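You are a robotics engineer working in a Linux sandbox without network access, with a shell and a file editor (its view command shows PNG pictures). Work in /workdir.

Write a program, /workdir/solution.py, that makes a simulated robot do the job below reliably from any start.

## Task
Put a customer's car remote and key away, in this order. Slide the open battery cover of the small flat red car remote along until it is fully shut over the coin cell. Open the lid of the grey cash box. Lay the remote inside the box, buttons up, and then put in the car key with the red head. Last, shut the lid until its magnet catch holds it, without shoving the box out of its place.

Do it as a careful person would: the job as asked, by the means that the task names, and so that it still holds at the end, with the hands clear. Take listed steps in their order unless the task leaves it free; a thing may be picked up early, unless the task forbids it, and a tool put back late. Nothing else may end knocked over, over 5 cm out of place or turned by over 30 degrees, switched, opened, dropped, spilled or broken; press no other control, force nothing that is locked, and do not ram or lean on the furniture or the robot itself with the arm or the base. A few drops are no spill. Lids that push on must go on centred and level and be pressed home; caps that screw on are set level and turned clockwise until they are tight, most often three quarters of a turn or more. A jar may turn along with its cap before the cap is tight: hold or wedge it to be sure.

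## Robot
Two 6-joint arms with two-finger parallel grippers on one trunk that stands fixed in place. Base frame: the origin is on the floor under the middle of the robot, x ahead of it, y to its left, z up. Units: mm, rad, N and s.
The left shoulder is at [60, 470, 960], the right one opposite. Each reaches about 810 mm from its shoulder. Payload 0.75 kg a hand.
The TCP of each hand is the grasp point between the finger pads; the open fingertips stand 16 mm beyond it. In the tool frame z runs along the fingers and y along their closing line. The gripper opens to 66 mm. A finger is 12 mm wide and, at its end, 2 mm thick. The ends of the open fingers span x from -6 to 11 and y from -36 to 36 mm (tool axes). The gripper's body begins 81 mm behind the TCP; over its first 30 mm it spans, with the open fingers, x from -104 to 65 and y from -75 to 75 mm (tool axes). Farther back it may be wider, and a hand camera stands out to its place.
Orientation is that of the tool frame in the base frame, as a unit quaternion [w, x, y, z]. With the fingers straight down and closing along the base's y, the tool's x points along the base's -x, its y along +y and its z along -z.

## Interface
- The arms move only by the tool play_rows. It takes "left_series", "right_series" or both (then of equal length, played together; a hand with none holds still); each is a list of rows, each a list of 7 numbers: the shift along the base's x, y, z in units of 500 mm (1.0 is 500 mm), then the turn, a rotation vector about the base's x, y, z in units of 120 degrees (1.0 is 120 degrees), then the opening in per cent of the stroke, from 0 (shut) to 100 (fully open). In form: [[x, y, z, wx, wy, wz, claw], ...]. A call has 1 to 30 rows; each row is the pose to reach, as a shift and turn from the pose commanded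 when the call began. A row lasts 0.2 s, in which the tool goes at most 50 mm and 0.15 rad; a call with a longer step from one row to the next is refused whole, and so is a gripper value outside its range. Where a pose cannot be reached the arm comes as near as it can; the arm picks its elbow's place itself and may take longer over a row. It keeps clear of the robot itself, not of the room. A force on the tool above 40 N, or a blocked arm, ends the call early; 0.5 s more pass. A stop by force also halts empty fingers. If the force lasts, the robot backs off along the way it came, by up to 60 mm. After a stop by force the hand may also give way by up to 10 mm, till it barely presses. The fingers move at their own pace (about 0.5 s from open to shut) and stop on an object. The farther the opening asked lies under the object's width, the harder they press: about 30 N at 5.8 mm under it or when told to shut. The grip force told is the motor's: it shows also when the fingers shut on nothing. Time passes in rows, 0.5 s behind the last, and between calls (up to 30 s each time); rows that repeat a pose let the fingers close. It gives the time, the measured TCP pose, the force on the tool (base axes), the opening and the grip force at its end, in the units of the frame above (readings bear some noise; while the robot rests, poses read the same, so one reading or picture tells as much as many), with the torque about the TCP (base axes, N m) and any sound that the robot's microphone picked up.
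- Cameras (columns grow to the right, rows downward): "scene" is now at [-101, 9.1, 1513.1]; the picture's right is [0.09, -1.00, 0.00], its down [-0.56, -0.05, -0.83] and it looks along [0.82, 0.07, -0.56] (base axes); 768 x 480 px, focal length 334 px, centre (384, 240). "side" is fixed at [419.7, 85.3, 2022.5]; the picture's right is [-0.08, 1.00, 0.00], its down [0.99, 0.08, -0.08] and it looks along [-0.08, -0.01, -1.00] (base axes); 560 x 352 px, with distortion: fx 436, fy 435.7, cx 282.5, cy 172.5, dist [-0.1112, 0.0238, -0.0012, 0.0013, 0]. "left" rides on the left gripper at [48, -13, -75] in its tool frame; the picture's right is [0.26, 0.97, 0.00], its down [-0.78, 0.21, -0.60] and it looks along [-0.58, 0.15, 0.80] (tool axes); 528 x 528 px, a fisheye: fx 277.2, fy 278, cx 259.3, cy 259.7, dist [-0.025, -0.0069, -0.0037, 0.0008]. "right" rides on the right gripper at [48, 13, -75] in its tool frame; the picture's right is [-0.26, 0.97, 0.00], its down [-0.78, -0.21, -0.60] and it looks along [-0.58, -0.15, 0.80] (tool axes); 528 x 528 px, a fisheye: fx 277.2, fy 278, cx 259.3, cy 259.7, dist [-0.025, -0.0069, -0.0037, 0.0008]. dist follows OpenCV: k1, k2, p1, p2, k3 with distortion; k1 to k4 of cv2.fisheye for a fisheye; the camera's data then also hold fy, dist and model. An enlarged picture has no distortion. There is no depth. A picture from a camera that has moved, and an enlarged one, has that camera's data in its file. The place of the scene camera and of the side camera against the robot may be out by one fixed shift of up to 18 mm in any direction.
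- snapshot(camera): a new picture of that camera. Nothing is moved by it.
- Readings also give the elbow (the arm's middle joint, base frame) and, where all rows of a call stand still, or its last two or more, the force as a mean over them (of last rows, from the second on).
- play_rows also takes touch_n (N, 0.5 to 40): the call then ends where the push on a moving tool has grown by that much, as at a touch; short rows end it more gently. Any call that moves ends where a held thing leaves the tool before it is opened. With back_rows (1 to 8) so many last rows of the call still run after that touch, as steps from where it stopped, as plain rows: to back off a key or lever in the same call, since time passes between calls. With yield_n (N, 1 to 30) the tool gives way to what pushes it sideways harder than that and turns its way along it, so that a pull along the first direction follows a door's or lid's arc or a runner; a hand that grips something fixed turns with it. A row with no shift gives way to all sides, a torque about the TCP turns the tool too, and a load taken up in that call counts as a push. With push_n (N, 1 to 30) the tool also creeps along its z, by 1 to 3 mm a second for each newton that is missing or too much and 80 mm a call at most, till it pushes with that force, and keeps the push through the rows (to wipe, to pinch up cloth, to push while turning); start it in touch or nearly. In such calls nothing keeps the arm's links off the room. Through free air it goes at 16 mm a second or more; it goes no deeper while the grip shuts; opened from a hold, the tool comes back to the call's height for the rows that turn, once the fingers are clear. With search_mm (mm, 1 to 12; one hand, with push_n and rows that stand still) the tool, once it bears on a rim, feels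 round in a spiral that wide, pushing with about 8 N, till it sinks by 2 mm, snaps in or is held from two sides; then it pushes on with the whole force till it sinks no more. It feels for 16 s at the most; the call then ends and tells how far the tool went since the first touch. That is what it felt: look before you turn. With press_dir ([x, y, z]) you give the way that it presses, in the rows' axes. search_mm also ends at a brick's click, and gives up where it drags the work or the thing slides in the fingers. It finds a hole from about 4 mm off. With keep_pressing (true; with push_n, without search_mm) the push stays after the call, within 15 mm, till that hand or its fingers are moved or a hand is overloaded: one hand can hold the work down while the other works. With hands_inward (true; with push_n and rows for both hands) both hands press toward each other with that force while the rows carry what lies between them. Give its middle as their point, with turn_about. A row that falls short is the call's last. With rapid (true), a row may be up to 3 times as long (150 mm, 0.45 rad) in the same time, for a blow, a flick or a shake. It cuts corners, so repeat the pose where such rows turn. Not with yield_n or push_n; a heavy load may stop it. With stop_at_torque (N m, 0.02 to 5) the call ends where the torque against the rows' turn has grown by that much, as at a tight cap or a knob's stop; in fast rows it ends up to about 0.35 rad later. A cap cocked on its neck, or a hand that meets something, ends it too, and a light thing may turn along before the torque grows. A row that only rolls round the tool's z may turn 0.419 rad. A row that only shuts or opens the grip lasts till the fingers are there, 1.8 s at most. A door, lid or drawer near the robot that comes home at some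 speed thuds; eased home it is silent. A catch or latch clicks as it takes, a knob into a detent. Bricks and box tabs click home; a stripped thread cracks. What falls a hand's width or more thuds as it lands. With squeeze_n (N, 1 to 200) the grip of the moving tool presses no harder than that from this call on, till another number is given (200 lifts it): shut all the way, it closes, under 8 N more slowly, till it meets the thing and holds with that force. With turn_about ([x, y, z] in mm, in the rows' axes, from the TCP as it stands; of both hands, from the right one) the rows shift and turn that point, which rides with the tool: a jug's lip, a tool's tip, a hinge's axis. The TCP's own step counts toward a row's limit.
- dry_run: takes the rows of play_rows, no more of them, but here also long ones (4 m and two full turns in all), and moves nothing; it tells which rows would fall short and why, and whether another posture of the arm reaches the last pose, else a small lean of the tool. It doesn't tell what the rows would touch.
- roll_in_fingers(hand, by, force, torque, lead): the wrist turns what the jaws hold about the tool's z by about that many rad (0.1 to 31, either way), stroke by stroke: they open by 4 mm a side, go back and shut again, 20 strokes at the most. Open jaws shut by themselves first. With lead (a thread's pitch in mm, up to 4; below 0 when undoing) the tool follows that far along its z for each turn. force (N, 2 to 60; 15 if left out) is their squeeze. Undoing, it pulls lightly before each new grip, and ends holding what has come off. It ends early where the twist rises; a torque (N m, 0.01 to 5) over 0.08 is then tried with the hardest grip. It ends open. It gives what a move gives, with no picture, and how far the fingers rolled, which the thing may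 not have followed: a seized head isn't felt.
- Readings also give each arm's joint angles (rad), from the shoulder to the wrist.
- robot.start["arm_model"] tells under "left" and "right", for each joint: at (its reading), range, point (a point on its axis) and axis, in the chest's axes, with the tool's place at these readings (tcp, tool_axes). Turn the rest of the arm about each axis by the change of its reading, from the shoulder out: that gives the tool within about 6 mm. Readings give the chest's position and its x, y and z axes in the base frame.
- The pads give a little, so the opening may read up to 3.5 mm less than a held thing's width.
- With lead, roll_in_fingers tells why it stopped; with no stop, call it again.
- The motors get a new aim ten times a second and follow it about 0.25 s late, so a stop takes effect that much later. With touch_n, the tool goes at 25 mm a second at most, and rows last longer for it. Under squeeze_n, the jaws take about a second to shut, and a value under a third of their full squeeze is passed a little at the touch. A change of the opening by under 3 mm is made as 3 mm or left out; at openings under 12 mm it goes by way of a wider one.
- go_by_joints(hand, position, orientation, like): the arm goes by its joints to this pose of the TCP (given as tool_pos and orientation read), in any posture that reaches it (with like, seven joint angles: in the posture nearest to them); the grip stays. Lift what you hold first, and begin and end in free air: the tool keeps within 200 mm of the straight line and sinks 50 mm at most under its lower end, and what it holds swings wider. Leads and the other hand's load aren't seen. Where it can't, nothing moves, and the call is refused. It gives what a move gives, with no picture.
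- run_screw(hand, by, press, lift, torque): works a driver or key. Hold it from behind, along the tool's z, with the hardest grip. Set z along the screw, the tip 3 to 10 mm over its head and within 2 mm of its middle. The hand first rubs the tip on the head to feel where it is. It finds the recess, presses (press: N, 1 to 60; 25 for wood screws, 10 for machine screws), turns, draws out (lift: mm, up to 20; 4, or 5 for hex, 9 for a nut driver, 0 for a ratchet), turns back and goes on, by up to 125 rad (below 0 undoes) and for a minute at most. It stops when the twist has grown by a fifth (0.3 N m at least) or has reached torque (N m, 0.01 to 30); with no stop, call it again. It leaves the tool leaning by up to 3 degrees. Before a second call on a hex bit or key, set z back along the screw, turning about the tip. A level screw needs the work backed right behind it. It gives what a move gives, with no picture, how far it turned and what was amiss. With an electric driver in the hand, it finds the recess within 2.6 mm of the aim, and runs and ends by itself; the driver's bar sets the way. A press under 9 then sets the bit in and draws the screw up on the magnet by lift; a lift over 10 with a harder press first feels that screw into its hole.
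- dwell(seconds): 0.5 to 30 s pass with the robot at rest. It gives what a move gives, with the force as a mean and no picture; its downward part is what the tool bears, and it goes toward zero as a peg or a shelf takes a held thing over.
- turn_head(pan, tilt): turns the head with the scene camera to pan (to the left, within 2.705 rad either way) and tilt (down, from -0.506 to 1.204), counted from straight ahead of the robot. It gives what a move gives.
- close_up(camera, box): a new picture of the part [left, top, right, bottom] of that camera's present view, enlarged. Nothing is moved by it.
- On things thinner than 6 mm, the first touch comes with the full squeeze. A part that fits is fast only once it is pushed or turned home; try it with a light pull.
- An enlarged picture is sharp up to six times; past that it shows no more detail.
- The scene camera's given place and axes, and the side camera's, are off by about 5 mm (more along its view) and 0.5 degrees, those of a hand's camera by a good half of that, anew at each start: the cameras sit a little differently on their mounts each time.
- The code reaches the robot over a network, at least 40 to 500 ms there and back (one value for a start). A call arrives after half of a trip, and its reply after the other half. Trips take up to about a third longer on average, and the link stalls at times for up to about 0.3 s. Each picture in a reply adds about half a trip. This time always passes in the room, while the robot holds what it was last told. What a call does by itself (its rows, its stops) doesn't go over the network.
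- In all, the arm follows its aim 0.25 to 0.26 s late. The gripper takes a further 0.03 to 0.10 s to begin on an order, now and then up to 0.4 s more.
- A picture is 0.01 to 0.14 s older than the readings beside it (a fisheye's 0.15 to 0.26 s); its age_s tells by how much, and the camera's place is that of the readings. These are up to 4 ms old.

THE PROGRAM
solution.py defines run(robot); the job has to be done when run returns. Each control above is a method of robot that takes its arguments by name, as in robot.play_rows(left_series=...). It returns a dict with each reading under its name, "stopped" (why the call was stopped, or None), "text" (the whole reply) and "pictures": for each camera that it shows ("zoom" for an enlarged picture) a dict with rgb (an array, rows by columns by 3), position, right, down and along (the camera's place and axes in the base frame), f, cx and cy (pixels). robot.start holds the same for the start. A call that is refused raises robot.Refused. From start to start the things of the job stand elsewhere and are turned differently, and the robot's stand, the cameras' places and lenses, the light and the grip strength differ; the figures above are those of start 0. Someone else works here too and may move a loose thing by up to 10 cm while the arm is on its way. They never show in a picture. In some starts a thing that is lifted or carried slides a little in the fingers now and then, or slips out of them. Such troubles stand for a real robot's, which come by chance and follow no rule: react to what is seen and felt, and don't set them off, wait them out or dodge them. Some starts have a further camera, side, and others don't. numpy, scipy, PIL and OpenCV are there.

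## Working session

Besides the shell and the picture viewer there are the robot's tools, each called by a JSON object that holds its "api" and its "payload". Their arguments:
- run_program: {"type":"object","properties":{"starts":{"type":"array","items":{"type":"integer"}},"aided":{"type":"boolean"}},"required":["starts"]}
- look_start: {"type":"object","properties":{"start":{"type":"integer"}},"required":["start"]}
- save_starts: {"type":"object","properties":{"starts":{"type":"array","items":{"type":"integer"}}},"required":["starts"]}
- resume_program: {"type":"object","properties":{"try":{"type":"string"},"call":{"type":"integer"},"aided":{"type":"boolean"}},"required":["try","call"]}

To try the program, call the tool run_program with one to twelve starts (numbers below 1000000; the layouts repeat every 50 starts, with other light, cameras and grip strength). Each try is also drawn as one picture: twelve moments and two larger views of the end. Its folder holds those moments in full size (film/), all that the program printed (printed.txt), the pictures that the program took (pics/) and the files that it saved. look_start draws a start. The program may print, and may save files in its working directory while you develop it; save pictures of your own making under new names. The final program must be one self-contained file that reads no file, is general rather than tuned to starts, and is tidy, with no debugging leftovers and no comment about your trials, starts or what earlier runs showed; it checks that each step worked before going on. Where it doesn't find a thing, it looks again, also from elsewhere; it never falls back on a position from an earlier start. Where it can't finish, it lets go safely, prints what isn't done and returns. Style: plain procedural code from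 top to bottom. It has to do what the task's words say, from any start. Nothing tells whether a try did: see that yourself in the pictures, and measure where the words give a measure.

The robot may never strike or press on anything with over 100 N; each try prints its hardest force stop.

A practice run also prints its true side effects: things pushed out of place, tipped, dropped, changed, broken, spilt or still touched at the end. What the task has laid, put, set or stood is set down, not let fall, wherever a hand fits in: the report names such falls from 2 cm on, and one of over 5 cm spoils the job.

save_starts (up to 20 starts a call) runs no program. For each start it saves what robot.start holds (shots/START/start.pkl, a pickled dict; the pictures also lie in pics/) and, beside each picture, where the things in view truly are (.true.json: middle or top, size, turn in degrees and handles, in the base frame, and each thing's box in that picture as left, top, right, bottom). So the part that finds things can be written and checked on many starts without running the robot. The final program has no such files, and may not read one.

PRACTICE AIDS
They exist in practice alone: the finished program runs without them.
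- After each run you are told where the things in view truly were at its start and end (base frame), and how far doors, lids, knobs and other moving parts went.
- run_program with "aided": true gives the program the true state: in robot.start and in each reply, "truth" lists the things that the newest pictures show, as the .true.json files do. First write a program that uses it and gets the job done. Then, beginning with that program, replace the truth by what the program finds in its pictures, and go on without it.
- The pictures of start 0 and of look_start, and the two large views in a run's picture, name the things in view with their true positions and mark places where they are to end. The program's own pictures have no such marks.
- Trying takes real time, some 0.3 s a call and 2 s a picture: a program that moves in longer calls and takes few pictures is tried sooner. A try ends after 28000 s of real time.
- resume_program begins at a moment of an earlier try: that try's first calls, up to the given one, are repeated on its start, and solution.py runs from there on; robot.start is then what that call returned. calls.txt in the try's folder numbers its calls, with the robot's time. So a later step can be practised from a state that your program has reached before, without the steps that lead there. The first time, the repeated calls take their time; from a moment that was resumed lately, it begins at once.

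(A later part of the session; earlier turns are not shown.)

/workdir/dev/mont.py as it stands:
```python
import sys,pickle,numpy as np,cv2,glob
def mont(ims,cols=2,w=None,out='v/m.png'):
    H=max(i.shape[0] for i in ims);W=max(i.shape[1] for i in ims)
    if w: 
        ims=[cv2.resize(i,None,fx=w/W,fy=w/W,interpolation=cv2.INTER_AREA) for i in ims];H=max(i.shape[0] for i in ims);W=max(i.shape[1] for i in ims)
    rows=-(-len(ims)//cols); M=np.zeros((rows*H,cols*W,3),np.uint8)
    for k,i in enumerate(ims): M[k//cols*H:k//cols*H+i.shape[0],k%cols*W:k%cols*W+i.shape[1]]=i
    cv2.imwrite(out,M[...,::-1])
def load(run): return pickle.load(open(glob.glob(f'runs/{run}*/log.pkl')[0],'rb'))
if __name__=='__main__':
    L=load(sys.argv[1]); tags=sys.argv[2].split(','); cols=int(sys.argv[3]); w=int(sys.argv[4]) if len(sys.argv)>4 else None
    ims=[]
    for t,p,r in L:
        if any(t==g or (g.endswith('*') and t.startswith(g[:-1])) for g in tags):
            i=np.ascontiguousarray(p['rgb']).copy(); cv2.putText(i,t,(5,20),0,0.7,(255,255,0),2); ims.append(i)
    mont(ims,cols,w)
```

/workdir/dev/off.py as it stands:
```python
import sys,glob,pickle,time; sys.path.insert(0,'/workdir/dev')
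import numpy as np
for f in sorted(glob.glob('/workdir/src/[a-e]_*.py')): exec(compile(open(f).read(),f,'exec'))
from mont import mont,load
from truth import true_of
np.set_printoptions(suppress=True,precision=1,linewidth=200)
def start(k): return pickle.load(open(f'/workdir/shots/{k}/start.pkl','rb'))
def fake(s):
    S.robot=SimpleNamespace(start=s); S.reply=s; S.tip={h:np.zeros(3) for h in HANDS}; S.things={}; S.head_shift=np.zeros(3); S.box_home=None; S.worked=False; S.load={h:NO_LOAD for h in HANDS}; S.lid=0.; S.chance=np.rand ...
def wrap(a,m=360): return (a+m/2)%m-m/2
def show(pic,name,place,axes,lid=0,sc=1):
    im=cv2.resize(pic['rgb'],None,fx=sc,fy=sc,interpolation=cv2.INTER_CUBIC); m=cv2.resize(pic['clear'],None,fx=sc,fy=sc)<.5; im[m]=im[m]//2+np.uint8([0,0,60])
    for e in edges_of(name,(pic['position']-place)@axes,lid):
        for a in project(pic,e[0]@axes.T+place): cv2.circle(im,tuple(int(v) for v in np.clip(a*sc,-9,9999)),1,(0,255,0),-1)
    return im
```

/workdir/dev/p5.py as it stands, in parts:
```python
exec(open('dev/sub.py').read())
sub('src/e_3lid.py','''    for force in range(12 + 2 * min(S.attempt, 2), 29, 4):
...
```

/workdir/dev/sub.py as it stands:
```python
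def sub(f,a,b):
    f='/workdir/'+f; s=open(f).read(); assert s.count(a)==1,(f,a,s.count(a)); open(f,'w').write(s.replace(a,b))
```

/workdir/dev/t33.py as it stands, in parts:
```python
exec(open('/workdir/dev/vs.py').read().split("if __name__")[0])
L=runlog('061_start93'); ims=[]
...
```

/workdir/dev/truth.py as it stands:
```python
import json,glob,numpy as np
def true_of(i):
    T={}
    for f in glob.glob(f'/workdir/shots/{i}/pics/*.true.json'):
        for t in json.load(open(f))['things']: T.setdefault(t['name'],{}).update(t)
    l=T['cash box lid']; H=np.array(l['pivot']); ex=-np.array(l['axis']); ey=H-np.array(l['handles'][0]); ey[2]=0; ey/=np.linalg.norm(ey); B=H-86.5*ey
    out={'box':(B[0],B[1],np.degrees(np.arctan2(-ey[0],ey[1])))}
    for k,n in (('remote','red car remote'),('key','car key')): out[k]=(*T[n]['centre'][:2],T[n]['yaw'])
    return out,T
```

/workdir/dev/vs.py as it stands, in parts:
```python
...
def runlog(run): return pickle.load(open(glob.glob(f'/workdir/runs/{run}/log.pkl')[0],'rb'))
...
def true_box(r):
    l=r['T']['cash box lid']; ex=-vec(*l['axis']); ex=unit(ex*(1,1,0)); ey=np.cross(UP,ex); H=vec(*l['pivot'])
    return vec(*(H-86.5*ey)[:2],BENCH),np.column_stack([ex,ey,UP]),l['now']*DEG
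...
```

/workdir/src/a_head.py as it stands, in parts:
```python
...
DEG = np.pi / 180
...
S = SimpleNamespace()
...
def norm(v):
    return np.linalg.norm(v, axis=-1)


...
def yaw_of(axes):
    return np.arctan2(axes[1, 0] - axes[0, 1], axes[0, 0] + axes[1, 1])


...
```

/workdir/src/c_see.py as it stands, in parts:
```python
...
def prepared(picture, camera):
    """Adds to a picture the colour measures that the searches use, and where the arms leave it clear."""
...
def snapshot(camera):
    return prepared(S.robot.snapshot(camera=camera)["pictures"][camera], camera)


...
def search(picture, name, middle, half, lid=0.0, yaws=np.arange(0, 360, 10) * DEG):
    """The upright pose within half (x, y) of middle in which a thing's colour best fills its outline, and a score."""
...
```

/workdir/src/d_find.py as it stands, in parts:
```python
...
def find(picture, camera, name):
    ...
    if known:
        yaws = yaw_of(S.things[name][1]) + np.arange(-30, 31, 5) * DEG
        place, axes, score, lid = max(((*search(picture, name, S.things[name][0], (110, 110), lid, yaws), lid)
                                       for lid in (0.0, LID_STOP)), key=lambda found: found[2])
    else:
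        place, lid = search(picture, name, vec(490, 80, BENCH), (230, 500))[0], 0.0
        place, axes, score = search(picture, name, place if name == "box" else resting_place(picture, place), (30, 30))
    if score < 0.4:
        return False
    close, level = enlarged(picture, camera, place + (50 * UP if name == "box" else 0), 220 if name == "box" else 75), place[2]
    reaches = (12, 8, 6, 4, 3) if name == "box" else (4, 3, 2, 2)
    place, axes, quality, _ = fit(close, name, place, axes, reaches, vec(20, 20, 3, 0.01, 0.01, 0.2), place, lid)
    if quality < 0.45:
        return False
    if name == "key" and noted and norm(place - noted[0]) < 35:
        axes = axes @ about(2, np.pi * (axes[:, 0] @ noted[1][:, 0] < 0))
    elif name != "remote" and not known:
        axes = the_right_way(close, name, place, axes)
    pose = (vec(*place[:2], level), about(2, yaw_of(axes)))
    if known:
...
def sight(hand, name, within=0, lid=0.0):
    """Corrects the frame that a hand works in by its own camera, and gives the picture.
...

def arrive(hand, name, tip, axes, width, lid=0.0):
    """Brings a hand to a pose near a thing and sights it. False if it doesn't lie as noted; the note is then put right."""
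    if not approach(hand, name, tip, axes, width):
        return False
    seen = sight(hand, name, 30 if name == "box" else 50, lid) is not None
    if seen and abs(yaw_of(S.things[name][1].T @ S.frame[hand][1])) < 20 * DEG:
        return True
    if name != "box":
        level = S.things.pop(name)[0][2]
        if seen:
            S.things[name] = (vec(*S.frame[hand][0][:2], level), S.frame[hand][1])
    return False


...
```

{"api": "run_program", "payload": {"starts": [1,7,16,25,33], "aided": true}}

```text
start 1: the program ran to its end; ended at 605 s after 271 calls; force stops 1, the hardest at 40 N; side effects: cash box was pushed out of place; picture: runs/069_start1/film.png
truly, at the start (base frame, mm): red car remote battery cover middle [336.0, -190.0, 894.0], slid to 24.0 (shut 0.0, open 24.0); cash box lid middle [438.0, -19.0, 956.0], turned to -0.0 degrees (shut 0.0, open 105.0); red car remote middle [335.0, -191.0, 886.0], turned 139.0 degrees; car key middle [311.0, 208.0, 883.0], turned -104.0 degrees; blister pack middle [450.0, 470.0, 884.0], turned -87.0 degrees; blister pack middle [451.0, 379.0, 884.0], turned -88.0 degrees; red car remote unlock button middle [343.0, -166.0, 896.0], slid to -0.0 (shut 0.0, open 2.0); blister pack middle [450.0, 560.0, 884.0], turned -90.0 degrees; red car remote lock button middle [358.0, -179.0, 896.0], slid to -0.0 (shut 0.0, open 2.0); coin cell middle [321.0, -208.0, 890.0], turned 139.0 degrees; cash box middle [438.0, -17.0, 906.0], turned -10.0 degrees; access card middle [497.0, -318.0, 883.0], turned -91.0 degrees; card tray middle [530.0, -370.0, 886.0], turned -90.0 degrees; access card middle [563.0, -318.0, 883.0], turned -90.0 degrees; access card middle [497.0, -422.0, 883.0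], turned -91.0 degrees
truly, at the end (base frame, mm): red car remote battery cover middle [451.0, -10.0, 898.0], slid to 0.0 (shut 0.0, open 24.0); cash box lid middle [486.0, -44.0, 956.0], turned to -0.0 degrees (shut 0.0, open 105.0); red car remote middle [445.0, -31.0, 890.0], turned -15.0 degrees; car key middle [527.0, -74.0, 887.0], turned -36.0 degrees; blister pack middle [450.0, 470.0, 884.0], turned -87.0 degrees; blister pack middle [451.0, 379.0, 884.0], turned -88.0 degrees; blister pack middle [450.0, 560.0, 884.0], turned -90.0 degrees; access card middle [497.0, -422.0, 883.0], turned -91.0 degrees; access card middle [497.0, -318.0, 883.0], turned -91.0 degrees; card tray middle [530.0, -370.0, 886.0], turned -90.0 degrees; access card middle [563.0, -422.0, 883.0], turned -89.0 degrees; battery pack middle [520.0, -670.0, 906.0], turned -82.0 degrees; access card middle [563.0, -318.0, 883.0], turned -90.0 degrees
truly, parts that move: red car remote battery cover slides from 0 (shut) to 24 (open) mm: 24 at the start, -0 to 24 on the way, 0 at the end; cash box lid turns from 0 (shut) to 105 (open) degrees: -0 at the start, -0 to 105 on the way, -0 at the end; red car remote unlock button slides from 0 (shut) to 2 (open) mm: -0 at the start, -0 to -0 on the way, -0 at the end; red car remote lock button slides from 0 (shut) to 2 (open) mm: -0 at the start, -0 to -0 on the way, -0 at the end; label printer print button slides from 0 (shut) to 2 (open) mm: -0 at the start, -0 to -0 on the way, -0 at the end; electronics bench cards drawer slides from 0 (shut) to 330 (open) mm: 0 at the start, 0 to 0 on the way, 0 at the end; heat sealer arm turns from 0 (shut) to 28 (open) degrees: -0 at the start, -0 to -0 on the way, -0 at the end; label printer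 lid turns from 0 (shut) to 100 (open) degrees: -0 at the start, -0 to -0 on the way, -0 at the end
27 NUDGE remote [77.5  7.2]; 38 sight#5 remote NONE q0.00 lid0 d [0. 0. 0.] tilt [0. 0. 0.] tip [ 7.  17.3 98.8]; 38 == shut-bat False [438 -17 -10]; 60 cover 23.9 24.0; 73 cover 3.9 3.9; 87 HEARD thud; 93 cover 0.4 0.0; 96 == shut-bat True [438 -17 -10]; 100 NUDGE box [ 52.4 -27.4]; 130 hold_box l True 0 lid -0.0; 178 break_catch r False 4 lid -0.0; 178 == open-box False [449 -24 -8]; 238 STOP stopped in row 5 (left hand): the force on the tool passed its limit at 40 N (the readings; 254 move_box off [-1.  -1.4] 0.4; 281 hold_box l True 4 lid -0.0; 300 break_catch r True 5 lid 19.5; 312 ajar 21 lid 21.4; 350 == open-box True [500 -38 -15]; 353 NUDGE remote [  0.6 -68.3]; 361 sight#41 remote NONE q0.00 lid0 d [0. 0. 0.] tilt [0. 0. 0.] tip [  2.  -11.   90.9]; 361 carry remote r c1 False; 361 == layi-rem False [500 -38 -15]; 413 carry remote r c1 True; 413 == layi-rem True [501 -38 -15]; 420 NUDGE key [57.9 66. ]; 427 sight#48 key NONE q0.43 lid0 d [0. 0. 0.] tilt [0. 0. 0.] tip [-26.6  -1.1 108.3]; 427 carry key l c6 False; 427 == putt-key False [501 -38 -15]; 479 carry key l c6 True; 479 == putt-key True [495 -31 -18]; 496 sight#55 box NONE q0.37 lid105 d [0. 0. 0.] tilt [0. 0. 0.] tip [-177.5  134.1  223.5]; 496 == shut-box False [495 -32 -18]; 540 HEARD click; 559 == shut-box True [493 -34 -18]; 602 move_box off [-4.6  2. ] 0.2; 602 == leav-box True [487 -42 -16]

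start 7: the program ran to its end; ended at 586 s after 288 calls; force stops 0; side effects: cash box was pushed out of place; picture: runs/069_start7/film.png
truly, at the start (base frame, mm): red car remote battery cover middle [393.0, -150.0, 894.0], slid to 24.0 (shut 0.0, open 24.0); cash box lid middle [441.0, 34.0, 956.0], turned to -0.0 degrees (shut 0.0, open 105.0); red car remote middle [392.0, -149.0, 886.0], turned 70.0 degrees; car key middle [623.0, 297.0, 883.0], turned -78.0 degrees; blister pack middle [500.0, 519.0, 884.0], turned -87.0 degrees; blister pack middle [501.0, 429.0, 884.0], turned -88.0 degrees; blister pack middle [501.0, 609.0, 884.0], turned -91.0 degrees; access card middle [547.0, -372.0, 883.0], turned -91.0 degrees; battery pack middle [570.0, -620.0, 906.0], turned -82.0 degrees; red car remote lock button middle [411.0, -166.0, 896.0], slid to -0.0 (shut 0.0, open 2.0); card tray middle [580.0, -320.0, 886.0], turned -90.0 degrees; access card middle [547.0, -268.0, 883.0], turned -91.0 degrees; access card middle [613.0, -372.0, 883.0], turned -89.0 degrees; coin cell middle [371.0, -142.0, 890.0], turned 70.0 degrees; red car remote unlock button middle [418.0, -148.0, 896.0], slid to -0.0 (shut 0.0, open 2.0); battery pack middle [560.0, -730.0, 906.0], turned -95.0 degrees
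truly, at the end (base frame, mm): red car remote battery cover middle [488.0, -29.0, 898.0], slid to 0.0 (shut 0.0, open 24.0); cash box lid middle [513.0, 23.0, 956.0], turned to -0.0 degrees (shut 0.0, open 105.0); red car remote middle [501.0, -10.0, 890.0], turned 145.0 degrees; cash box top [515.0, 22.0, 884.0], turned -114.0 degrees; car key middle [552.0, 77.0, 887.0], turned -34.0 degrees; blister pack middle [500.0, 519.0, 884.0], turned -87.0 degrees; blister pack middle [501.0, 429.0, 884.0], turned -88.0 degrees; blister pack middle [501.0, 609.0, 884.0], turned -91.0 degrees; access card middle [547.0, -372.0, 883.0], turned -91.0 degrees; battery pack middle [570.0, -620.0, 906.0], turned -82.0 degrees; access card middle [547.0, -268.0, 883.0], turned -91.0 degrees; card tray middle [580.0, -320.0, 886.0], turned -90.0 degrees; access card middle [613.0, -372.0, 883.0], turned -89.0 degrees
truly, parts that move: red car remote battery cover slides from 0 (shut) to 24 (open) mm: 24 at the start, -0 to 24 on the way, 0 at the end; cash box lid turns from 0 (shut) to 105 (open) degrees: -0 at the start, -0 to 105 on the way, -0 at the end; red car remote lock button slides from 0 (shut) to 2 (open) mm: -0 at the start, -0 to -0 on the way, -0 at the end; red car remote unlock button slides from 0 (shut) to 2 (open) mm: -0 at the start, -0 to -0 on the way, -0 at the end; electronics bench cards drawer slides from 0 (shut) to 330 (open) mm: 0 at the start, 0 to 0 on the way, 0 at the end; label printer print button slides from 0 (shut) to 2 (open) mm: -0 at the start, -0 to -0 on the way, -0 at the end; heat sealer arm turns from 0 (shut) to 28 (open) degrees: -0 at the start, -0 to -0 on the way, -0 at the end; label printer lid turns from 0 (shut) to 100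 (open) degrees: -0 at the start, -0 to -0 on the way, -0 at the end
21 NUDGE remote [ 82.2 -30.1]; 28 sight#5 remote NONE q0.41 lid0 d [0. 0. 0.] tilt [0. 0. 0.] tip [ 2.  12.8 99.9]; 28 == shut-bat False [443 34 -101]; 47 cover 24.3 24.0; 59 cover 4.5 4.1; 71 STOP stopped in row 2 (right hand): the held thing left the tool; the commanded pose is now the; 71 HEARD thud, click, click; 77 cover 0.3 0.0; 79 == shut-bat True [443 34 -101]; 83 NUDGE box [62.8 -9.1]; 106 hold_box r True 0 lid -0.0; 128 break_catch l True 1 lid -0.0; 137 sight#23 box NONE q0.39 lid27 d [0. 0. 0.] tilt [0. 0. 0.] tip [180.2 -24.1 178.6]; 142 == open-box False [465 37 -103]; 208 move_box off [ 3.5 -1.2] -0.6; 245 hold_box r False 1 lid -0.0; 268 break_catch l True 2 lid 18.6; 281 ajar 20 lid 20.8; 324 == open-box True [530 31 -111]; 324 NUDGE remote [77.2 23.1]; 337 sight#40 remote NONE q0.38 lid0 d [0. 0. 0.] tilt [0. 0. 0.] tip [-12.    6.6  94. ]; 337 drag remote r c3 False; 372 STOP stopped in row 7 (right hand): the held thing left the tool; the commanded pose is now the; 374 carry remote r c2 False; 374 == layi-rem False [530 31 -111]; 436 carry remote r c2 True; 436 == layi-rem True [530 31 -111]; 444 NUDGE key [-37.6  -6.9]; 478 carry key l c3 True; 478 == putt-key True [529 30 -111]; 509 HEARD click; 520 == shut-box True [527 31 -112]; 554 move_box off [-9.5  5.7] 0.4; 554 == leav-box False [499 32 -112]; 585 move_box off [ 6.6 -4.1] -1.8; 585 == leav-box True [515 22 -114]

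start 16: the program ran to its end; ended at 969 s after 461 calls; force stops 0; side effects: none; picture: runs/069_start16/film.png
truly, at the start (base frame, mm): red car remote battery cover middle [364.0, -124.0, 894.0], slid to 24.0 (shut 0.0, open 24.0); cash box lid middle [455.0, 99.0, 956.0], turned to -0.0 degrees (shut 0.0, open 105.0); red car remote middle [363.0, -124.0, 886.0], turned 82.0 degrees; car key middle [383.0, 279.0, 883.0], turned -28.0 degrees; blister pack middle [451.0, 429.0, 884.0], turned -88.0 degrees; blister pack middle [450.0, 519.0, 884.0], turned -87.0 degrees; blister pack middle [451.0, 609.0, 884.0], turned -91.0 degrees; access card middle [497.0, -372.0, 883.0], turned -91.0 degrees; battery pack middle [520.0, -620.0, 906.0], turned -82.0 degrees; card tray middle [530.0, -320.0, 886.0], turned -90.0 degrees; access card middle [563.0, -372.0, 883.0], turned -89.0 degrees; access card middle [497.0, -268.0, 883.0], turned -91.0 degrees; battery pack middle [510.0, -730.0, 906.0], turned -95.0 degrees; access card middle [563.0, -268.0, 883.0], turned -90.0 degrees; red car remote lock button middle [385.0, -137.0, 896.0], slid to -0.0 (shut 0.0, open 2.0); coin cell middle [341.0, -121.0, 890.0], turned 82.0 degrees
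truly, at the end (base frame, mm): red car remote battery cover middle [394.0, 49.0, 898.0], slid to 0.0 (shut 0.0, open 24.0); cash box lid middle [451.0, 52.0, 956.0], turned to -0.0 degrees (shut 0.0, open 105.0); red car remote middle [401.0, 71.0, 890.0], turned 163.0 degrees; cash box top [452.0, 54.0, 884.0], turned -18.0 degrees; car key middle [487.0, 16.0, 887.0], turned -16.0 degrees; blister pack middle [451.0, 429.0, 884.0], turned -88.0 degrees; blister pack middle [450.0, 519.0, 884.0], turned -87.0 degrees; blister pack middle [451.0, 609.0, 884.0], turned -91.0 degrees; access card middle [497.0, -372.0, 883.0], turned -91.0 degrees; battery pack middle [520.0, -620.0, 906.0], turned -82.0 degrees; card tray middle [530.0, -320.0, 886.0], turned -90.0 degrees; access card middle [563.0, -372.0, 883.0], turned -89.0 degrees; access card middle [497.0, -268.0, 883.0], turned -91.0 degrees; battery pack middle [510.0, -730.0, 906.0], turned -95.0 degrees; access card middle [563.0, -268.0, 883.0], turned -90.0 degrees
truly, parts that move: red car remote battery cover slides from 0 (shut) to 24 (open) mm: 24 at the start, -0 to 24 on the way, 0 at the end; cash box lid turns from 0 (shut) to 105 (open) degrees: -0 at the start, -0 to 105 on the way, -0 at the end; red car remote lock button slides from 0 (shut) to 2 (open) mm: -0 at the start, -0 to -0 on the way, -0 at the end; red car remote unlock button slides from 0 (shut) to 2 (open) mm: -0 at the start, -0 to -0 on the way, -0 at the end; label printer print button slides from 0 (shut) to 2 (open) mm: -0 at the start, -0 to -0 on the way, -0 at the end; electronics bench cards drawer slides from 0 (shut) to 330 (open) mm: 0 at the start, 0 to 0 on the way, 0 at the end; label printer lid turns from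 0 (shut) to 100 (open) degrees: -0 at the start, -0 to -0 on the way, -0 at the end; heat sealer arm turns from 0 (shut) to 28 (open) degrees: -0 at the start, -0 to -0 on the way, -0 at the end
20 NUDGE remote [27.  80.7]; 26 sight#5 remote NONE q0.00 lid0 d [0. 0. 0.] tilt [0. 0. 0.] tip [ 3.7 10.8 94.8]; 26 == shut-bat False [456 101 -19]; 45 cover 24.1 24.0; 56 cover 4.0 4.0; 68 HEARD thud; 73 cover 0.2 0.0; 76 == shut-bat True [456 101 -19]; 81 NUDGE box [-10.1 -46.2]; 106 hold_box l True 0 lid -0.0; 137 break_catch r True 2 lid 19.5; 144 sight#24 box NONE q0.25 lid15 d [0. 0. 0.] tilt [0. 0. 0.] tip [-174.7  -38.3  186.4]; 144 HEARD click; 150 == open-box False [465 102 -17]; 213 carry key l c0 True; 252 move_box off [-4.8 -0.2] -1.2; 276 hold_box l True 2 lid -0.0; 302 break_catch r True 4 lid 0.1; 312 ajar 12 lid 0.1; 318 == open-box False [447 70 -7]; 367 hold_box l True 4 lid -0.0; 383 break_catch r True 5 lid -0.0; 396 ajar 0 lid -0.0; 403 == open-box False [451 81 -7]; 452 hold_box l True 5 lid -0.0; 469 break_catch r True 6 lid 0.1; 480 ajar 0 lid -0.0; 487 == open-box False [457 102 -7]; 562 move_box off [-6.6 -3. ] 0.0; 586 hold_box l True 6 lid -0.0; 602 break_catch r True 7 lid 19.3; 615 ajar 19 lid 19.4; 650 == open-box True [443 61 -7]; 650 NUDGE remote [ 52.3 -51.7]; 664 sight#78 remote NONE q0.34 lid0 d [0. 0. 0.] tilt [0. 0. 0.] tip [-1.  22.1 91.1]; 664 carry remote r c2 False; 664 == layi-rem False [443 61 -7]; 701 STOP stopped in row 6 (right hand): the held thing left the tool; the commanded pose is now the; 704 carry remote r c2 False; 704 == layi-rem False [443 61 -7]; 766 carry remote r c2 True; 766 == layi-rem True [444 61 -7]; 772 NUDGE key [  7.9 -36. ]; 780 sight#89 key NONE q0.20 lid0 d [13.3 44.2  5.6] tilt [3.8 1.9 0. ] tip [-4.   1.4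 38.6]; 780 carry key l c1 False; 780 == putt-key False [444 61 -7]; 834 carry key l c1 True; 834 == putt-key True [444 61 -7]; 870 HEARD click; 888 == shut-box True [444 59 -6]; 929 move_box off [-10.8  -7.6] -0.3; 929 == leav-box False [436 47 -19]; 968 move_box off [ 4.4 -0.6] 0.6; 968 == leav-box True [452 54 -18]

start 25: the program ran to its end; ended at 480 s after 245 calls; force stops 0; side effects: none; picture: runs/069_start25/film.png
truly, at the start (base frame, mm): red car remote battery cover middle [405.0, -154.0, 894.0], slid to 24.0 (shut 0.0, open 24.0); cash box lid middle [408.0, 68.0, 956.0], turned to -0.0 degrees (shut 0.0, open 105.0); red car remote middle [406.0, -155.0, 886.0], turned -148.0 degrees; car key middle [434.0, 342.0, 883.0], turned -92.0 degrees; blister pack middle [451.0, 429.0, 884.0], turned -88.0 degrees; blister pack middle [450.0, 519.0, 884.0], turned -87.0 degrees; blister pack middle [451.0, 609.0, 884.0], turned -91.0 degrees; access card middle [497.0, -372.0, 883.0], turned -91.0 degrees; battery pack middle [520.0, -620.0, 906.0], turned -82.0 degrees; card tray middle [530.0, -320.0, 886.0], turned -90.0 degrees; access card middle [563.0, -372.0, 883.0], turned -89.0 degrees; access card middle [497.0, -268.0, 883.0], turned -91.0 degrees; coin cell middle [417.0, -174.0, 890.0], turned -148.0 degrees; battery pack middle [510.0, -730.0, 906.0], turned -95.0 degrees; red car remote unlock button middle [385.0, -140.0, 896.0], slid to -0.0 (shut 0.0, open 2.0); access card middle [563.0, -268.0, 883.0], turned -90.0 degrees
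truly, at the end (base frame, mm): red car remote battery cover middle [377.0, 80.0, 898.0], slid to 0.0 (shut 0.0, open 24.0); cash box lid middle [411.0, 69.0, 956.0], turned to -0.0 degrees (shut 0.0, open 105.0); red car remote middle [381.0, 58.0, 890.0], turned 10.0 degrees; cash box top [411.0, 67.0, 884.0], turned -172.0 degrees; car key middle [453.0, 72.0, 887.0], turned -72.0 degrees; blister pack middle [451.0, 429.0, 884.0], turned -88.0 degrees; blister pack middle [450.0, 519.0, 884.0], turned -87.0 degrees; blister pack middle [451.0, 609.0, 884.0], turned -91.0 degrees; access card middle [497.0, -372.0, 883.0], turned -91.0 degrees; battery pack middle [520.0, -620.0, 906.0], turned -82.0 degrees; card tray middle [530.0, -320.0, 886.0], turned -90.0 degrees; access card middle [563.0, -372.0, 883.0], turned -89.0 degrees; access card middle [497.0, -268.0, 883.0], turned -91.0 degrees; battery pack middle [510.0, -730.0, 906.0], turned -95.0 degrees; access card middle [563.0, -268.0, 883.0], turned -90.0 degrees
truly, parts that move: red car remote battery cover slides from 0 (shut) to 24 (open) mm: 24 at the start, 0 to 24 on the way, 0 at the end; cash box lid turns from 0 (shut) to 105 (open) degrees: -0 at the start, -0 to 105 on the way, -0 at the end; red car remote unlock button slides from 0 (shut) to 2 (open) mm: -0 at the start, -0 to -0 on the way, -0 at the end; red car remote lock button slides from 0 (shut) to 2 (open) mm: -0 at the start, -0 to -0 on the way, -0 at the end; label printer print button slides from 0 (shut) to 2 (open) mm: -0 at the start, -0 to -0 on the way, -0 at the end; electronics bench cards drawer slides from 0 (shut) to 330 (open) mm: 0 at the start, 0 to 0 on the way, 0 at the end; label printer lid turns from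 0 (shut) to 100 (open) degrees: -0 at the start, -0 to -0 on the way, -0 at the end; heat sealer arm turns from 0 (shut) to 28 (open) degrees: -0 at the start, -0 to -0 on the way, -0 at the end
20 NUDGE remote [-15.4 -82.7]; 26 sight#5 remote NONE q0.28 lid0 d [0. 0. 0.] tilt [0. 0. 0.] tip [-0.4 13.9 96.5]; 26 == shut-bat False [408 66 -171]; 41 cover 24.3 24.0; 52 cover 3.6 4.0; 62 STOP stopped in row 3 (right hand): the held thing left the tool; the commanded pose is now the; 62 HEARD thud; 70 cover -0.4 0.0; 73 == shut-bat True [408 66 -171]; 77 NUDGE box [60.7 40.8]; 116 carry remote l c6 True; 157 hold_box r True 0 lid -0.0; 172 break_catch l True 1 lid 19.8; 184 ajar 21 lid 21.8; 217 == open-box True [417 55 -171]; 217 NUDGE remote [ -7.1 -49.3]; 236 STOP stopped in row 8 (left hand): the held thing left the tool; the commanded pose is now the; 238 carry remote l c0 False; 238 == layi-rem False [417 55 -171]; 265 STOP stopped in row 9 (left hand): the held thing left the tool; the commanded pose is now the; 268 carry remote l c0 False; 268 == layi-rem False [417 55 -171]; 298 STOP stopped in row 6 (left hand): the held thing left the tool; the commanded pose is now the; 300 carry remote l c0 False; 300 == layi-rem False [417 55 -171]; 353 carry remote l c0 True; 353 == layi-rem True [417 55 -171]; 358 NUDGE key [-74.4 -38.3]; 395 carry key l c1 True; 395 == putt-key True [417 55 -171]; 430 HEARD click; 445 == shut-box True [405 55 -169]; 479 move_box off [3.  0.7] -0.5; 479 == leav-box True [411 67 -172]

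start 33: the program ran to its end; ended at 686 s after 291 calls; force stops 0; side effects: cash box was pushed out of place; picture: runs/069_start33/film.png
truly, at the start (base frame, mm): red car remote battery cover middle [389.0, -132.0, 894.0], slid to 24.0 (shut 0.0, open 24.0); cash box lid middle [470.0, 70.0, 956.0], turned to -0.0 degrees (shut 0.0, open 105.0); red car remote middle [388.0, -133.0, 886.0], turned 130.0 degrees; car key middle [545.0, 301.0, 883.0], turned -124.0 degrees; blister pack middle [450.0, 519.0, 884.0], turned -87.0 degrees; blister pack middle [451.0, 429.0, 884.0], turned -88.0 degrees; blister pack middle [451.0, 609.0, 884.0], turned -91.0 degrees; access card middle [497.0, -372.0, 883.0], turned -91.0 degrees; battery pack middle [520.0, -620.0, 906.0], turned -82.0 degrees; card tray middle [530.0, -320.0, 886.0], turned -90.0 degrees; access card middle [563.0, -372.0, 883.0], turned -89.0 degrees; access card middle [497.0, -268.0, 883.0], turned -91.0 degrees; battery pack middle [510.0, -730.0, 906.0], turned -95.0 degrees; coin cell middle [371.0, -147.0, 890.0], turned 130.0 degrees; access card middle [563.0, -268.0, 883.0], turned -90.0 degrees; red car remote lock button middle [413.0, -125.0, 896.0], slid to -0.0 (shut 0.0, open 2.0)
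truly, at the end (base frame, mm): red car remote battery cover middle [411.0, -3.0, 898.0], slid to 0.0 (shut 0.0, open 24.0); cash box lid middle [407.0, 54.0, 956.0], turned to -0.0 degrees (shut 0.0, open 105.0); red car remote middle [413.0, 20.0, 890.0], turned 173.0 degrees; car key middle [390.0, 101.0, 887.0], turned -7.0 degrees; blister pack middle [450.0, 519.0, 884.0], turned -87.0 degrees; blister pack middle [451.0, 429.0, 884.0], turned -88.0 degrees; blister pack middle [451.0, 609.0, 884.0], turned -91.0 degrees; access card middle [497.0, -372.0, 883.0], turned -91.0 degrees; battery pack middle [520.0, -620.0, 906.0], turned -82.0 degrees; card tray middle [530.0, -320.0, 886.0], turned -90.0 degrees; access card middle [497.0, -268.0, 883.0], turned -91.0 degrees; access card middle [563.0, -372.0, 883.0], turned -89.0 degrees; battery pack middle [510.0, -730.0, 906.0], turned -95.0 degrees; access card middle [563.0, -268.0, 883.0], turned -90.0 degrees
truly, parts that move: red car remote battery cover slides from 0 (shut) to 24 (open) mm: 24 at the start, -0 to 24 on the way, 0 at the end; cash box lid turns from 0 (shut) to 105 (open) degrees: -0 at the start, -0 to 105 on the way, -0 at the end; red car remote lock button slides from 0 (shut) to 2 (open) mm: -0 at the start, -0 to -0 on the way, -0 at the end; red car remote unlock button slides from 0 (shut) to 2 (open) mm: -0 at the start, -0 to -0 on the way, -0 at the end; label printer print button slides from 0 (shut) to 2 (open) mm: -0 at the start, -0 to -0 on the way, -0 at the end; electronics bench cards drawer slides from 0 (shut) to 330 (open) mm: 0 at the start, 0 to 0 on the way, 0 at the end; label printer lid turns from 0 (shut) to 100 (open) degrees: -0 at the start, -0 to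 -0 on the way, -0 at the end; heat sealer arm turns from 0 (shut) to 28 (open) degrees: -0 at the start, -0 to -0 on the way, -0 at the end
22 NUDGE remote [ 10.8 -64. ]; 38 cover 24.2 24.0; 51 cover 4.5 4.1; 64 HEARD thud; 72 cover 0.4 0.0; 75 == shut-bat True [472 70 -99]; 83 NUDGE box [-60.8 -10.9]; 108 hold_box r True 0 lid -0.0; 134 break_catch l True 1 lid -0.0; 148 ajar 11 lid -0.0; 155 == open-box False [475 80 -99]; 223 move_box off [-2.5 -3.3] -1.8; 261 hold_box r False 1 lid -0.0; 289 break_catch l True 2 lid 0.1; 302 ajar 18 lid 0.1; 348 == open-box False [429 84 -92]; 374 hold_box r True 2 lid -0.0; 400 break_catch l True 3 lid 18.7; 413 ajar 20 lid 20.7; 460 == open-box True [441 92 -93]; 460 NUDGE remote [ -4.8 -78.5]; 473 sight#51 remote NONE q0.41 lid0 d [0. 0. 0.] tilt [0. 0. 0.] tip [-0.3 16.9 89.2]; 473 carry remote r c2 False; 473 == layi-rem False [441 92 -93]; 546 carry remote r c3 True; 546 == layi-rem True [441 92 -93]; 553 NUDGE key [-44.9  10.3]; 600 carry key l c0 True; 600 == putt-key True [441 92 -93]; 638 HEARD click; 649 == shut-box True [434 94 -90]; 685 move_box off [-2.5 -5.2] -0.5; 685 == leav-box True [409 55 -87]
```

```bash
cd /workdir; cat > dev/jumps2.py <<'EOF'
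import pickle,glob,numpy as np
n=0;starts=set();pairs=0
for f in sorted(glob.glob('runs/0[5-6]*/log.pkl')):
    try: P=pickle.load(open(f,'rb'))
    except Exception as e: continue
    n+=1; starts.add(f.split('start')[1].split('/')[0])
    for (t0,_,a),(t1,_,b) in zip(P,P[1:]):
        if not t0.endswith('scene') or t1.endswith('scene'): continue
        pairs+=1
        for name in a['T']:
            if name in b['T'] and 'centre' in a['T'][name] and 'lid' not in name:
                d=np.linalg.norm(np.subtract(a['T'][name]['centre'],b['T'][name]['centre']))
                if d>8 and name in ('cash box','red car remote','car key') or d>8 and 'red' not in name and 'coin' not in name and 'pack' not in name and 'card' not in name: print(f.split('/')[1],t0,t1,name,round(d),a['T'][name]['centre'],b['T'][name]['centre'])
print(n,len(starts),pairs)
EOF
timeout 550 python3 dev/jumps2.py | tail -40
```

```text
052_start59 38_scene 39_box cash box 65 [506.0, -38.0, 907.0] [486.0, -100.0, 906.0]
063_start100 38_scene 39_key red car remote 17 [552.0, 139.0, 890.0] [550.0, 124.0, 898.0]
063_start100 38_scene 39_key cash box 48 [514.0, 116.0, 906.0] [511.0, 77.0, 933.0]
063_start100 40_scene 41_key cash box 26 [513.0, 73.0, 924.0] [524.0, 88.0, 906.0]
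79 63 627
```

```bash
cd /workdir; grep -n "survey#3[4-8]" runs/052_start59/log.txt | cut -c1-220; awk '/survey#38/{f=1} f{print; n++} n>14{exit}' runs/052_start59/log.txt | cut -c1-200; cat runs/052_start59/printed.txt | cut -c1-900; ls runs/052_start59
```

```text
115:  278 survey#34 @129 {'b': [522, 19, -92]} lid 105 | lid 105.0 piv [612.0, 25.0, 934.0] cov 0.0 rem [525.0, -15.0, 890.0] key [545.0, 63.0, 887.0]
126:  311 survey#37 @141 {'b': [481, -107, -107]} lid 0 | lid -0.0 piv [568.0, -124.0, 934.0] cov 0.0 rem [476.0, -140.0, 890.0] key [518.0, -71.0, 887.0]
128:  311 survey#38 @143 {'b': [482, -107, -107]} lid 0 | lid -0.0 piv [568.0, -124.0, 934.0] cov 0.0 rem [476.0, -140.0, 890.0] key [518.0, -71.0, 887.0]
  311 survey#38 @143 {'b': [482, -107, -107]} lid 0 | lid -0.0 piv [568.0, -124.0, 934.0] cov 0.0 rem [476.0, -140.0, 890.0] key [518.0, -71.0, 887.0]
  318  travel r e [-2.   3.9 -5. ] q [0.48, 0.39, 1.3, 0.67, 0.96, 2.09]
  318 sight#39 box ok q0.93 lid0 d [ 6.4  6.5 -8. ] tilt [-2.5  0.3  0. ] tip [ 28.2  -7.7 182.6]
  321  move r at [  7.5  -0.7 117.4] w31.0 g0 F[-2  3  7] e [ 1.1 -0.7 -2.1]
  321 sight#40 box ok q0.86 lid0 d [ 6.8  6.7 -7.3] tilt [-2.4  0.5  0. ] tip [  7.8  -1.2 116.7]
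  325  move r at [-3.5  0.6 93. ] w31.0 g0 F[11 -9  0] e [ 0.1  0.6 -1.5]
  327  move r at [-4.   2.1 87.1] w31.0 g0 F[-4  6 14] e [-0.5  2.1  6.6]
  328  stay r at [-4.3  2.  86.9] w31.0 g0 F[ 2 -2 -2]
  330  stay r at [-4.8  1.  87. ] w7.7 g25 F[ 0 -1  0]
  337 STOP stopped in row 11 (right hand): the force on the tool passed its limit at 40 N (the readin
  340  move r at [-126.3   -5.9   85.5] w7.7 g24 F[-21  17   7] e [12.3 -1.8 -1.5]
  340 STOP stopped in row 4 (right hand): the force on the tool passed its limit at 40 N (the reading
  342  move r at [-131.9   -4.3   85.6] w7.7 g25 F[-19  14   6] e [15.5 -1.5 -1.4]
  342 STOP stopped in row 3 (right hand): the force on the tool passed its limit at 40 N (the reading
  343  move r at [-137.6   -4.1   85.7] w7.7 g25 F[-23  19   8] e [14.5 -1.6 -1.3]
33 cover 24.2 24.0; 46 cover 4.4 4.0; 54 HEARD thud; 68 cover 0.6 0.0; 70 == shut-bat True [520 30 -90]; 98 hold_box l True 0 lid -0.0; 116 break_catch r True 1 lid 14.4; 129 ajar 17 lid 17.6; 166 == open-box True [526 26 -91]; 211 carry remote r c3 True; 211 == layi-rem True [527 28 -91]; 267 carry key l c2 True; 267 == putt-key True [526 27 -91]; 306 HEARD click; 311 == shut-box True [506 -38 -106]; 337 STOP stopped in row 11 (right hand): the force on the tool passed its limit at 40 N (the readin; 340 STOP stopped in row 4 (right hand): the force on the tool passed its limit at 40 N (the reading; 342 STOP stopped in row 3 (right hand): the force on the tool passed its limit at 40 N (the reading; 366 move_box off [  3.2 -11.7] -5.8; 366 == leav-box False [516 29 -91]; 366 == leav-box True [516 29 -91]
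calls.txt
ckpt.pkl
film
film.png
log.pkl
log.txt
pics
printed.txt
solution.py
```

```bash
cd /workdir; cat dev/w.py | head -40; cat dev/vs.py | head -40
```

```text
exec(open('/workdir/dev/off.py').read())
# w.py size run:k,k  -> hand pictures cropped / scene pictures cropped round the box
ims=[]
for a in sys.argv[2:]:
    run,ks=a.split(':'); L=pickle.load(open(f'/workdir/runs/{run}/log.pkl','rb'))
    for k in ks.split(','):
        tag,p,r=L[int(k)]; im=p['rgb'].copy()
        if im.shape[1]==768:
            u=project(p,vec(*r['T']['cash box']['centre'])+30*UP).astype(int); im=im[max(u[1]-100,0):u[1]+100,u[0]-100:u[0]+100]
        im=cv2.resize(im,(528,528),interpolation=cv2.INTER_CUBIC); cv2.putText(im,tag,(5,25),0,0.9,(255,255,0),2); ims.append(im)
mont(ims,min(len(ims),4),int(sys.argv[1]))
exec(open('/workdir/dev/off.py').read())
def runlog(run): return pickle.load(open(glob.glob(f'/workdir/runs/{run}/log.pkl')[0],'rb'))
def restore(entry):
    tag,p,r=entry; fake(r); S.tip=r['tip']; S.things=r['things']; S.lid=r['lid']; return prepared(p,r['hand'] or 'scene'),r
def true_box(r):
    l=r['T']['cash box lid']; ex=-vec(*l['axis']); ex=unit(ex*(1,1,0)); ey=np.cross(UP,ex); H=vec(*l['pivot'])
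    return vec(*(H-86.5*ey)[:2],BENCH),np.column_stack([ex,ey,UP]),l['now']*DEG
if __name__=='__main__':
    ims=[]
    for a in sys.argv[2:]:
        run,ks=a.split(':'); L=runlog(run)
        for k in ks.split(','):
            p,r=restore(L[int(k)]); h=r['hand']
            if h and 'name' in r:
                tip=read_tip(h); pl,ax=r['frame']; t=r['tilt']; im=show(p,r['name'],tip+t@(pl-tip),t@ax,r['seen_lid'])
            else: im=p['rgb'].copy()
            cv2.putText(im,L[int(k)][0],(5,25),0,0.9,(255,255,0),2); ims.append(im)
    mont(ims,min(len(ims),4),int(sys.argv[1]))
```

```bash
cd /workdir; cat dev/off.py | head -20; cat > dev/t12.py <<'EOF'
__name__='x'
exec(open('/workdir/dev/vs.py').read())
import time
out=[]
rng=np.random.default_rng(0)
for f in sorted(glob.glob('/workdir/runs/06[0389]*/log.pkl')):
    run=f.split('/')[-2]; L=runlog(run)
    ck=pickle.load(open(f.replace('log.pkl','ckpt.pkl'),'rb')); hs=pickle.loads(ck[max(ck)])['head_shift']
    for e in L:
        if not e[0].endswith('hold_box'): continue
        tag,p,r=e; fake(r); S.tip=r['tip']; S.things=r['things']; S.lid=0.0; S.head_shift=hs
        p=prepared(p,'scene'); place,axes=S.things['box']; tp,ta,_=true_box(r); t=time.time()
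        pl,ax,sc=search(p,'box',place,(110,110),0.0,yaw_of(axes)+np.arange(-20,21,10)*DEG)
        out.append((run[1:].replace('_start',':'),round(norm(pl-place)),round(norm(pl-tp)),round(sc,2)))
print(len(out),time.time()-t); print(sorted(out,key=lambda o:-o[1])[:16]); print(np.percentile([o[1] for o in out],[50,90]), sorted(o[3] for o in out)[:5])
EOF
OMP_NUM_THREADS=1 timeout 550 python3 dev/t12.py
```

```text
import sys,glob,pickle,time; sys.path.insert(0,'/workdir/dev')
import numpy as np
for f in sorted(glob.glob('/workdir/src/[a-e]_*.py')): exec(compile(open(f).read(),f,'exec'))
from mont import mont,load
from truth import true_of
np.set_printoptions(suppress=True,precision=1,linewidth=200)
def start(k): return pickle.load(open(f'/workdir/shots/{k}/start.pkl','rb'))
def fake(s):
    S.robot=SimpleNamespace(start=s); S.reply=s; S.tip={h:np.zeros(3) for h in HANDS}; S.things={}; S.head_shift=np.zeros(3); S.box_home=None; S.worked=False; S.load={h:NO_LOAD for h in HANDS}; S.lid=0.; S.chance=np.random.default_rng(0); S.attempt=0; S.tilt={h:np.eye(3) for h in HANDS}
def wrap(a,m=360): return (a+m/2)%m-m/2
def show(pic,name,place,axes,lid=0,sc=1):
    im=cv2.resize(pic['rgb'],None,fx=sc,fy=sc,interpolation=cv2.INTER_CUBIC); m=cv2.resize(pic['clear'],None,fx=sc,fy=sc)<.5; im[m]=im[m]//2+np.uint8([0,0,60])
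    for e in edges_of(name,(pic['position']-place)@axes,lid):
        for a in project(pic,e[0]@axes.T+place): cv2.circle(im,tuple(int(v) for v in np.clip(a*sc,-9,9999)),1,(0,255,0),-1)
    return im
53 0.022732019424438477
[('69:7', 72, 14, np.float32(0.74)), ('69:33', 66, 3, np.float32(0.73)), ('69:16', 49, 10, np.float32(0.76)), ('69:1', 43, 11, np.float32(0.65)), ('60:92', 22, 20, np.float32(0.74)), ('63:99', 18, 8, np.float32(0.74)), ('60:85', 17, 17, np.float32(0.76)), ('60:89', 16, 7, np.float32(0.79)), ('63:96', 16, 20, np.float32(0.7)), ('63:99', 16, 4, np.float32(0.74)), ('63:99', 16, 4, np.float32(0.73)), ('63:99', 16, 4, np.float32(0.74)), ('63:99', 16, 3, np.float32(0.74)), ('63:99', 16, 4, np.float32(0.74)), ('63:99', 16, 4, np.float32(0.74)), ('63:98', 14, 10, np.float32(0.76))]
[ 9.  17.8] [np.float32(0.61), np.float32(0.62), np.float32(0.65), np.float32(0.7), np.float32(0.71)]
```

```bash
cd /workdir; cat > /tmp/e3.py <<'EOF'
exec(open('dev/sub.py').read())
sub('src/d_find.py', '''def arrive(hand, name, tip, axes, width, lid=0.0):
''', '''def box_is_elsewhere():
    """Whether the head's camera shows the shut box well away from where it was noted."""
    place, axes = S.things["box"]
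    return norm(search(snapshot("scene"), "box", place, (110, 110), 0.0, yaw_of(axes) + np.arange(-20, 21, 10) * DEG)[0] - place) > 30


def arrive(hand, name, tip, axes, width, lid=0.0):
''')
sub('src/d_find.py', '''        return False
    seen = sight(hand, name, 30 if''', '''        return False
    if name == "box" and not (lid or S.box_touched or S.attempt > 2) and box_is_elsewhere():
        return False
    seen = sight(hand, name, 30 if''')
sub('dev/off.py','S.worked=False','S.box_touched=False')
EOF
python3 /tmp/e3.py; grep -n "ajar\|break_catch" -B3 runs/069_start33/log.txt | sed -n 10,24p | cut -c1-160; grep -h " ajar " runs/0[56]*/log.txt | awk '{print ($5>5?"open":"shut"), $3}' | sort -k1,1 -k2,2n | uniq -c | tr '\n' ';'
```

```text
--
118-  285  move l at [ 34.9 -77.4  66.5] w59.9 g1 F[-9 -4 -1] e [-0.9 -2.2 -2.1]
119-  286  move l at [ 34.5 -73.2 114.4] w60.5 g2 F[ 8  0 -3] e [-1.6  0.7 -2.1]
120-  289  move l at [ 37.2 -59.7 129.8] w60.3 g3 F[  3  -1 -16] e [  0.1  -0.6 -12.3]
121:  289 break_catch l True 2 lid 0.1
--
125-  298 sight#35 box ok q0.56 lid18 d [ 6.6 11.   2.7] tilt [ 1.2 -1.2  0. ] tip [187.3 -40.1 181.7]
126-  302  move r at [154.4 -35.1 123.6] w66.1 g0 F[  5 -13   4] e [1.5 3.1 2.8]
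127-  302 sight#36 box ok q0.53 lid18 d [ 8.4 10.6  4. ] tilt [ 1.7 -1.9  0. ] tip [154.8 -32.6 122.3]
128:  302 ajar 18 lid 0.1
--
156-  396  move l at [ 17.9 -74.2  66.7] w59.6 g0 F[-4 -2  0] e [ 0.7 -0.3 -2.6]
157-  397  move l at [ 16.7 -73.7 114. ] w59.9 g1 F[ 6  0 -6] e [-0.4 -0.2 -3.4]
158-  400  move l at [ 18.3 -63.7 138.1] w59.8 g0 F[-3 -9 -8] e [ 2.1 -5.  -4.7]
159:  400 break_catch l True 3 lid 18.7
      4 open 0;      1 open 13;      1 open 14;      1 open 16;      7 open 17;      4 open 18;      8 open 19;     12 open 20;     15 open 21;     10 open 22;      6 open 23;      2 open 24;     12 shut 0;      1 shut 11;      1 shut 12;      1 shut 18;
```

```bash
cd /workdir; OMP_NUM_THREADS=1 python3 dev/vs.py 420 069_start33:33,34,35,36; sed -n 108,120p runs/069_start33/log.txt | cut -c1-150; grep -h " ajar " -B1 runs/0[56]*/log.txt | paste - - - 2>/dev/null | head -0; for f in runs/0[56]*/log.txt; do grep " ajar " -B1 $f | grep -v '^--' | paste - - | awk -v f=$f '{q=$5; for(i=1;i<=NF;i++) if($i=="ajar"){print substr(f,6,13), q, $(i+1), $(i+3)}}'; done | awk '$3>0' | sort -k2,2 | head -14
```

```text
  257  move r at [122.2 -41.9  25.7] w0.0 g26 F[13 -7 13] e [  2.1  -1.4 -16.4]
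  259  move r at [139.1 -42.8  31.5] w0.0 g26 F[-9 12 -3] e [ 2.8 -0.9 -4.2]
  261  move r at [159.2 -39.2  78.6] w0.0 g26 F[-4  3 -7] e [-0.1  0.2  1.2]
  261 hold_box r False 1 lid -0.0
  274  travel l e [ -5.8  -0.7 -10.9] q [-1.5, 0.45, 1.76, 1.63, 1.14, 2.64]
  274 sight#32 box ok q0.95 lid0 d [10.2 30.5 -7.3] tilt [-0.5  1.9  0. ] tip [  50.9 -140.2  125. ]
  278  move l at [  26.6 -105.3   71.2] w59.6 g0 F[1 1 6] e [-1.8  0.3 -1.4]
  278 sight#33 box ok q0.77 lid0 d [11.  30.1 -4.6] tilt [-0.5  1.1  0. ] tip [  24.4 -106.5   68.4]
  281  move l at [ 28.3 -95.1  68.2] w59.6 g0 F[-12  -1   4] e [-2.8 -0.  -0.3]
  284  move l at [ 34.9 -78.   65.8] w59.8 g0 F[-13  -4   4] e [-0.9 -1.4 -2.7]
  285  move l at [ 34.9 -77.4  66.5] w59.9 g1 F[-9 -4 -1] e [-0.9 -2.2 -2.1]
  286  move l at [ 34.5 -73.2 114.4] w60.5 g2 F[ 8  0 -3] e [-1.6  0.7 -2.1]
  289  move l at [ 37.2 -59.7 129.8] w60.3 g3 F[  3  -1 -16] e [  0.1  -0.6 -12.3]
069_start33/l q0.53 18 0.1
068_start79/l q0.56 19 21.1
069_start16/l q0.57 12 0.1
053_start69/l q0.60 21 20.6
056_start74/l q0.61 20 20.3
068_start149/ q0.61 19 19.1
069_start33/l q0.61 11 -0.0
053_start57/l q0.63 21 22.3
052_start52/l q0.65 14 17.4
052_start61/l q0.66 17 17.4
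052_start62/l q0.66 17 17.5
062_start12/l q0.67 21 21.7
053_start71/l q0.68 22 22.3
056_start75/l q0.68 19 21.4
```

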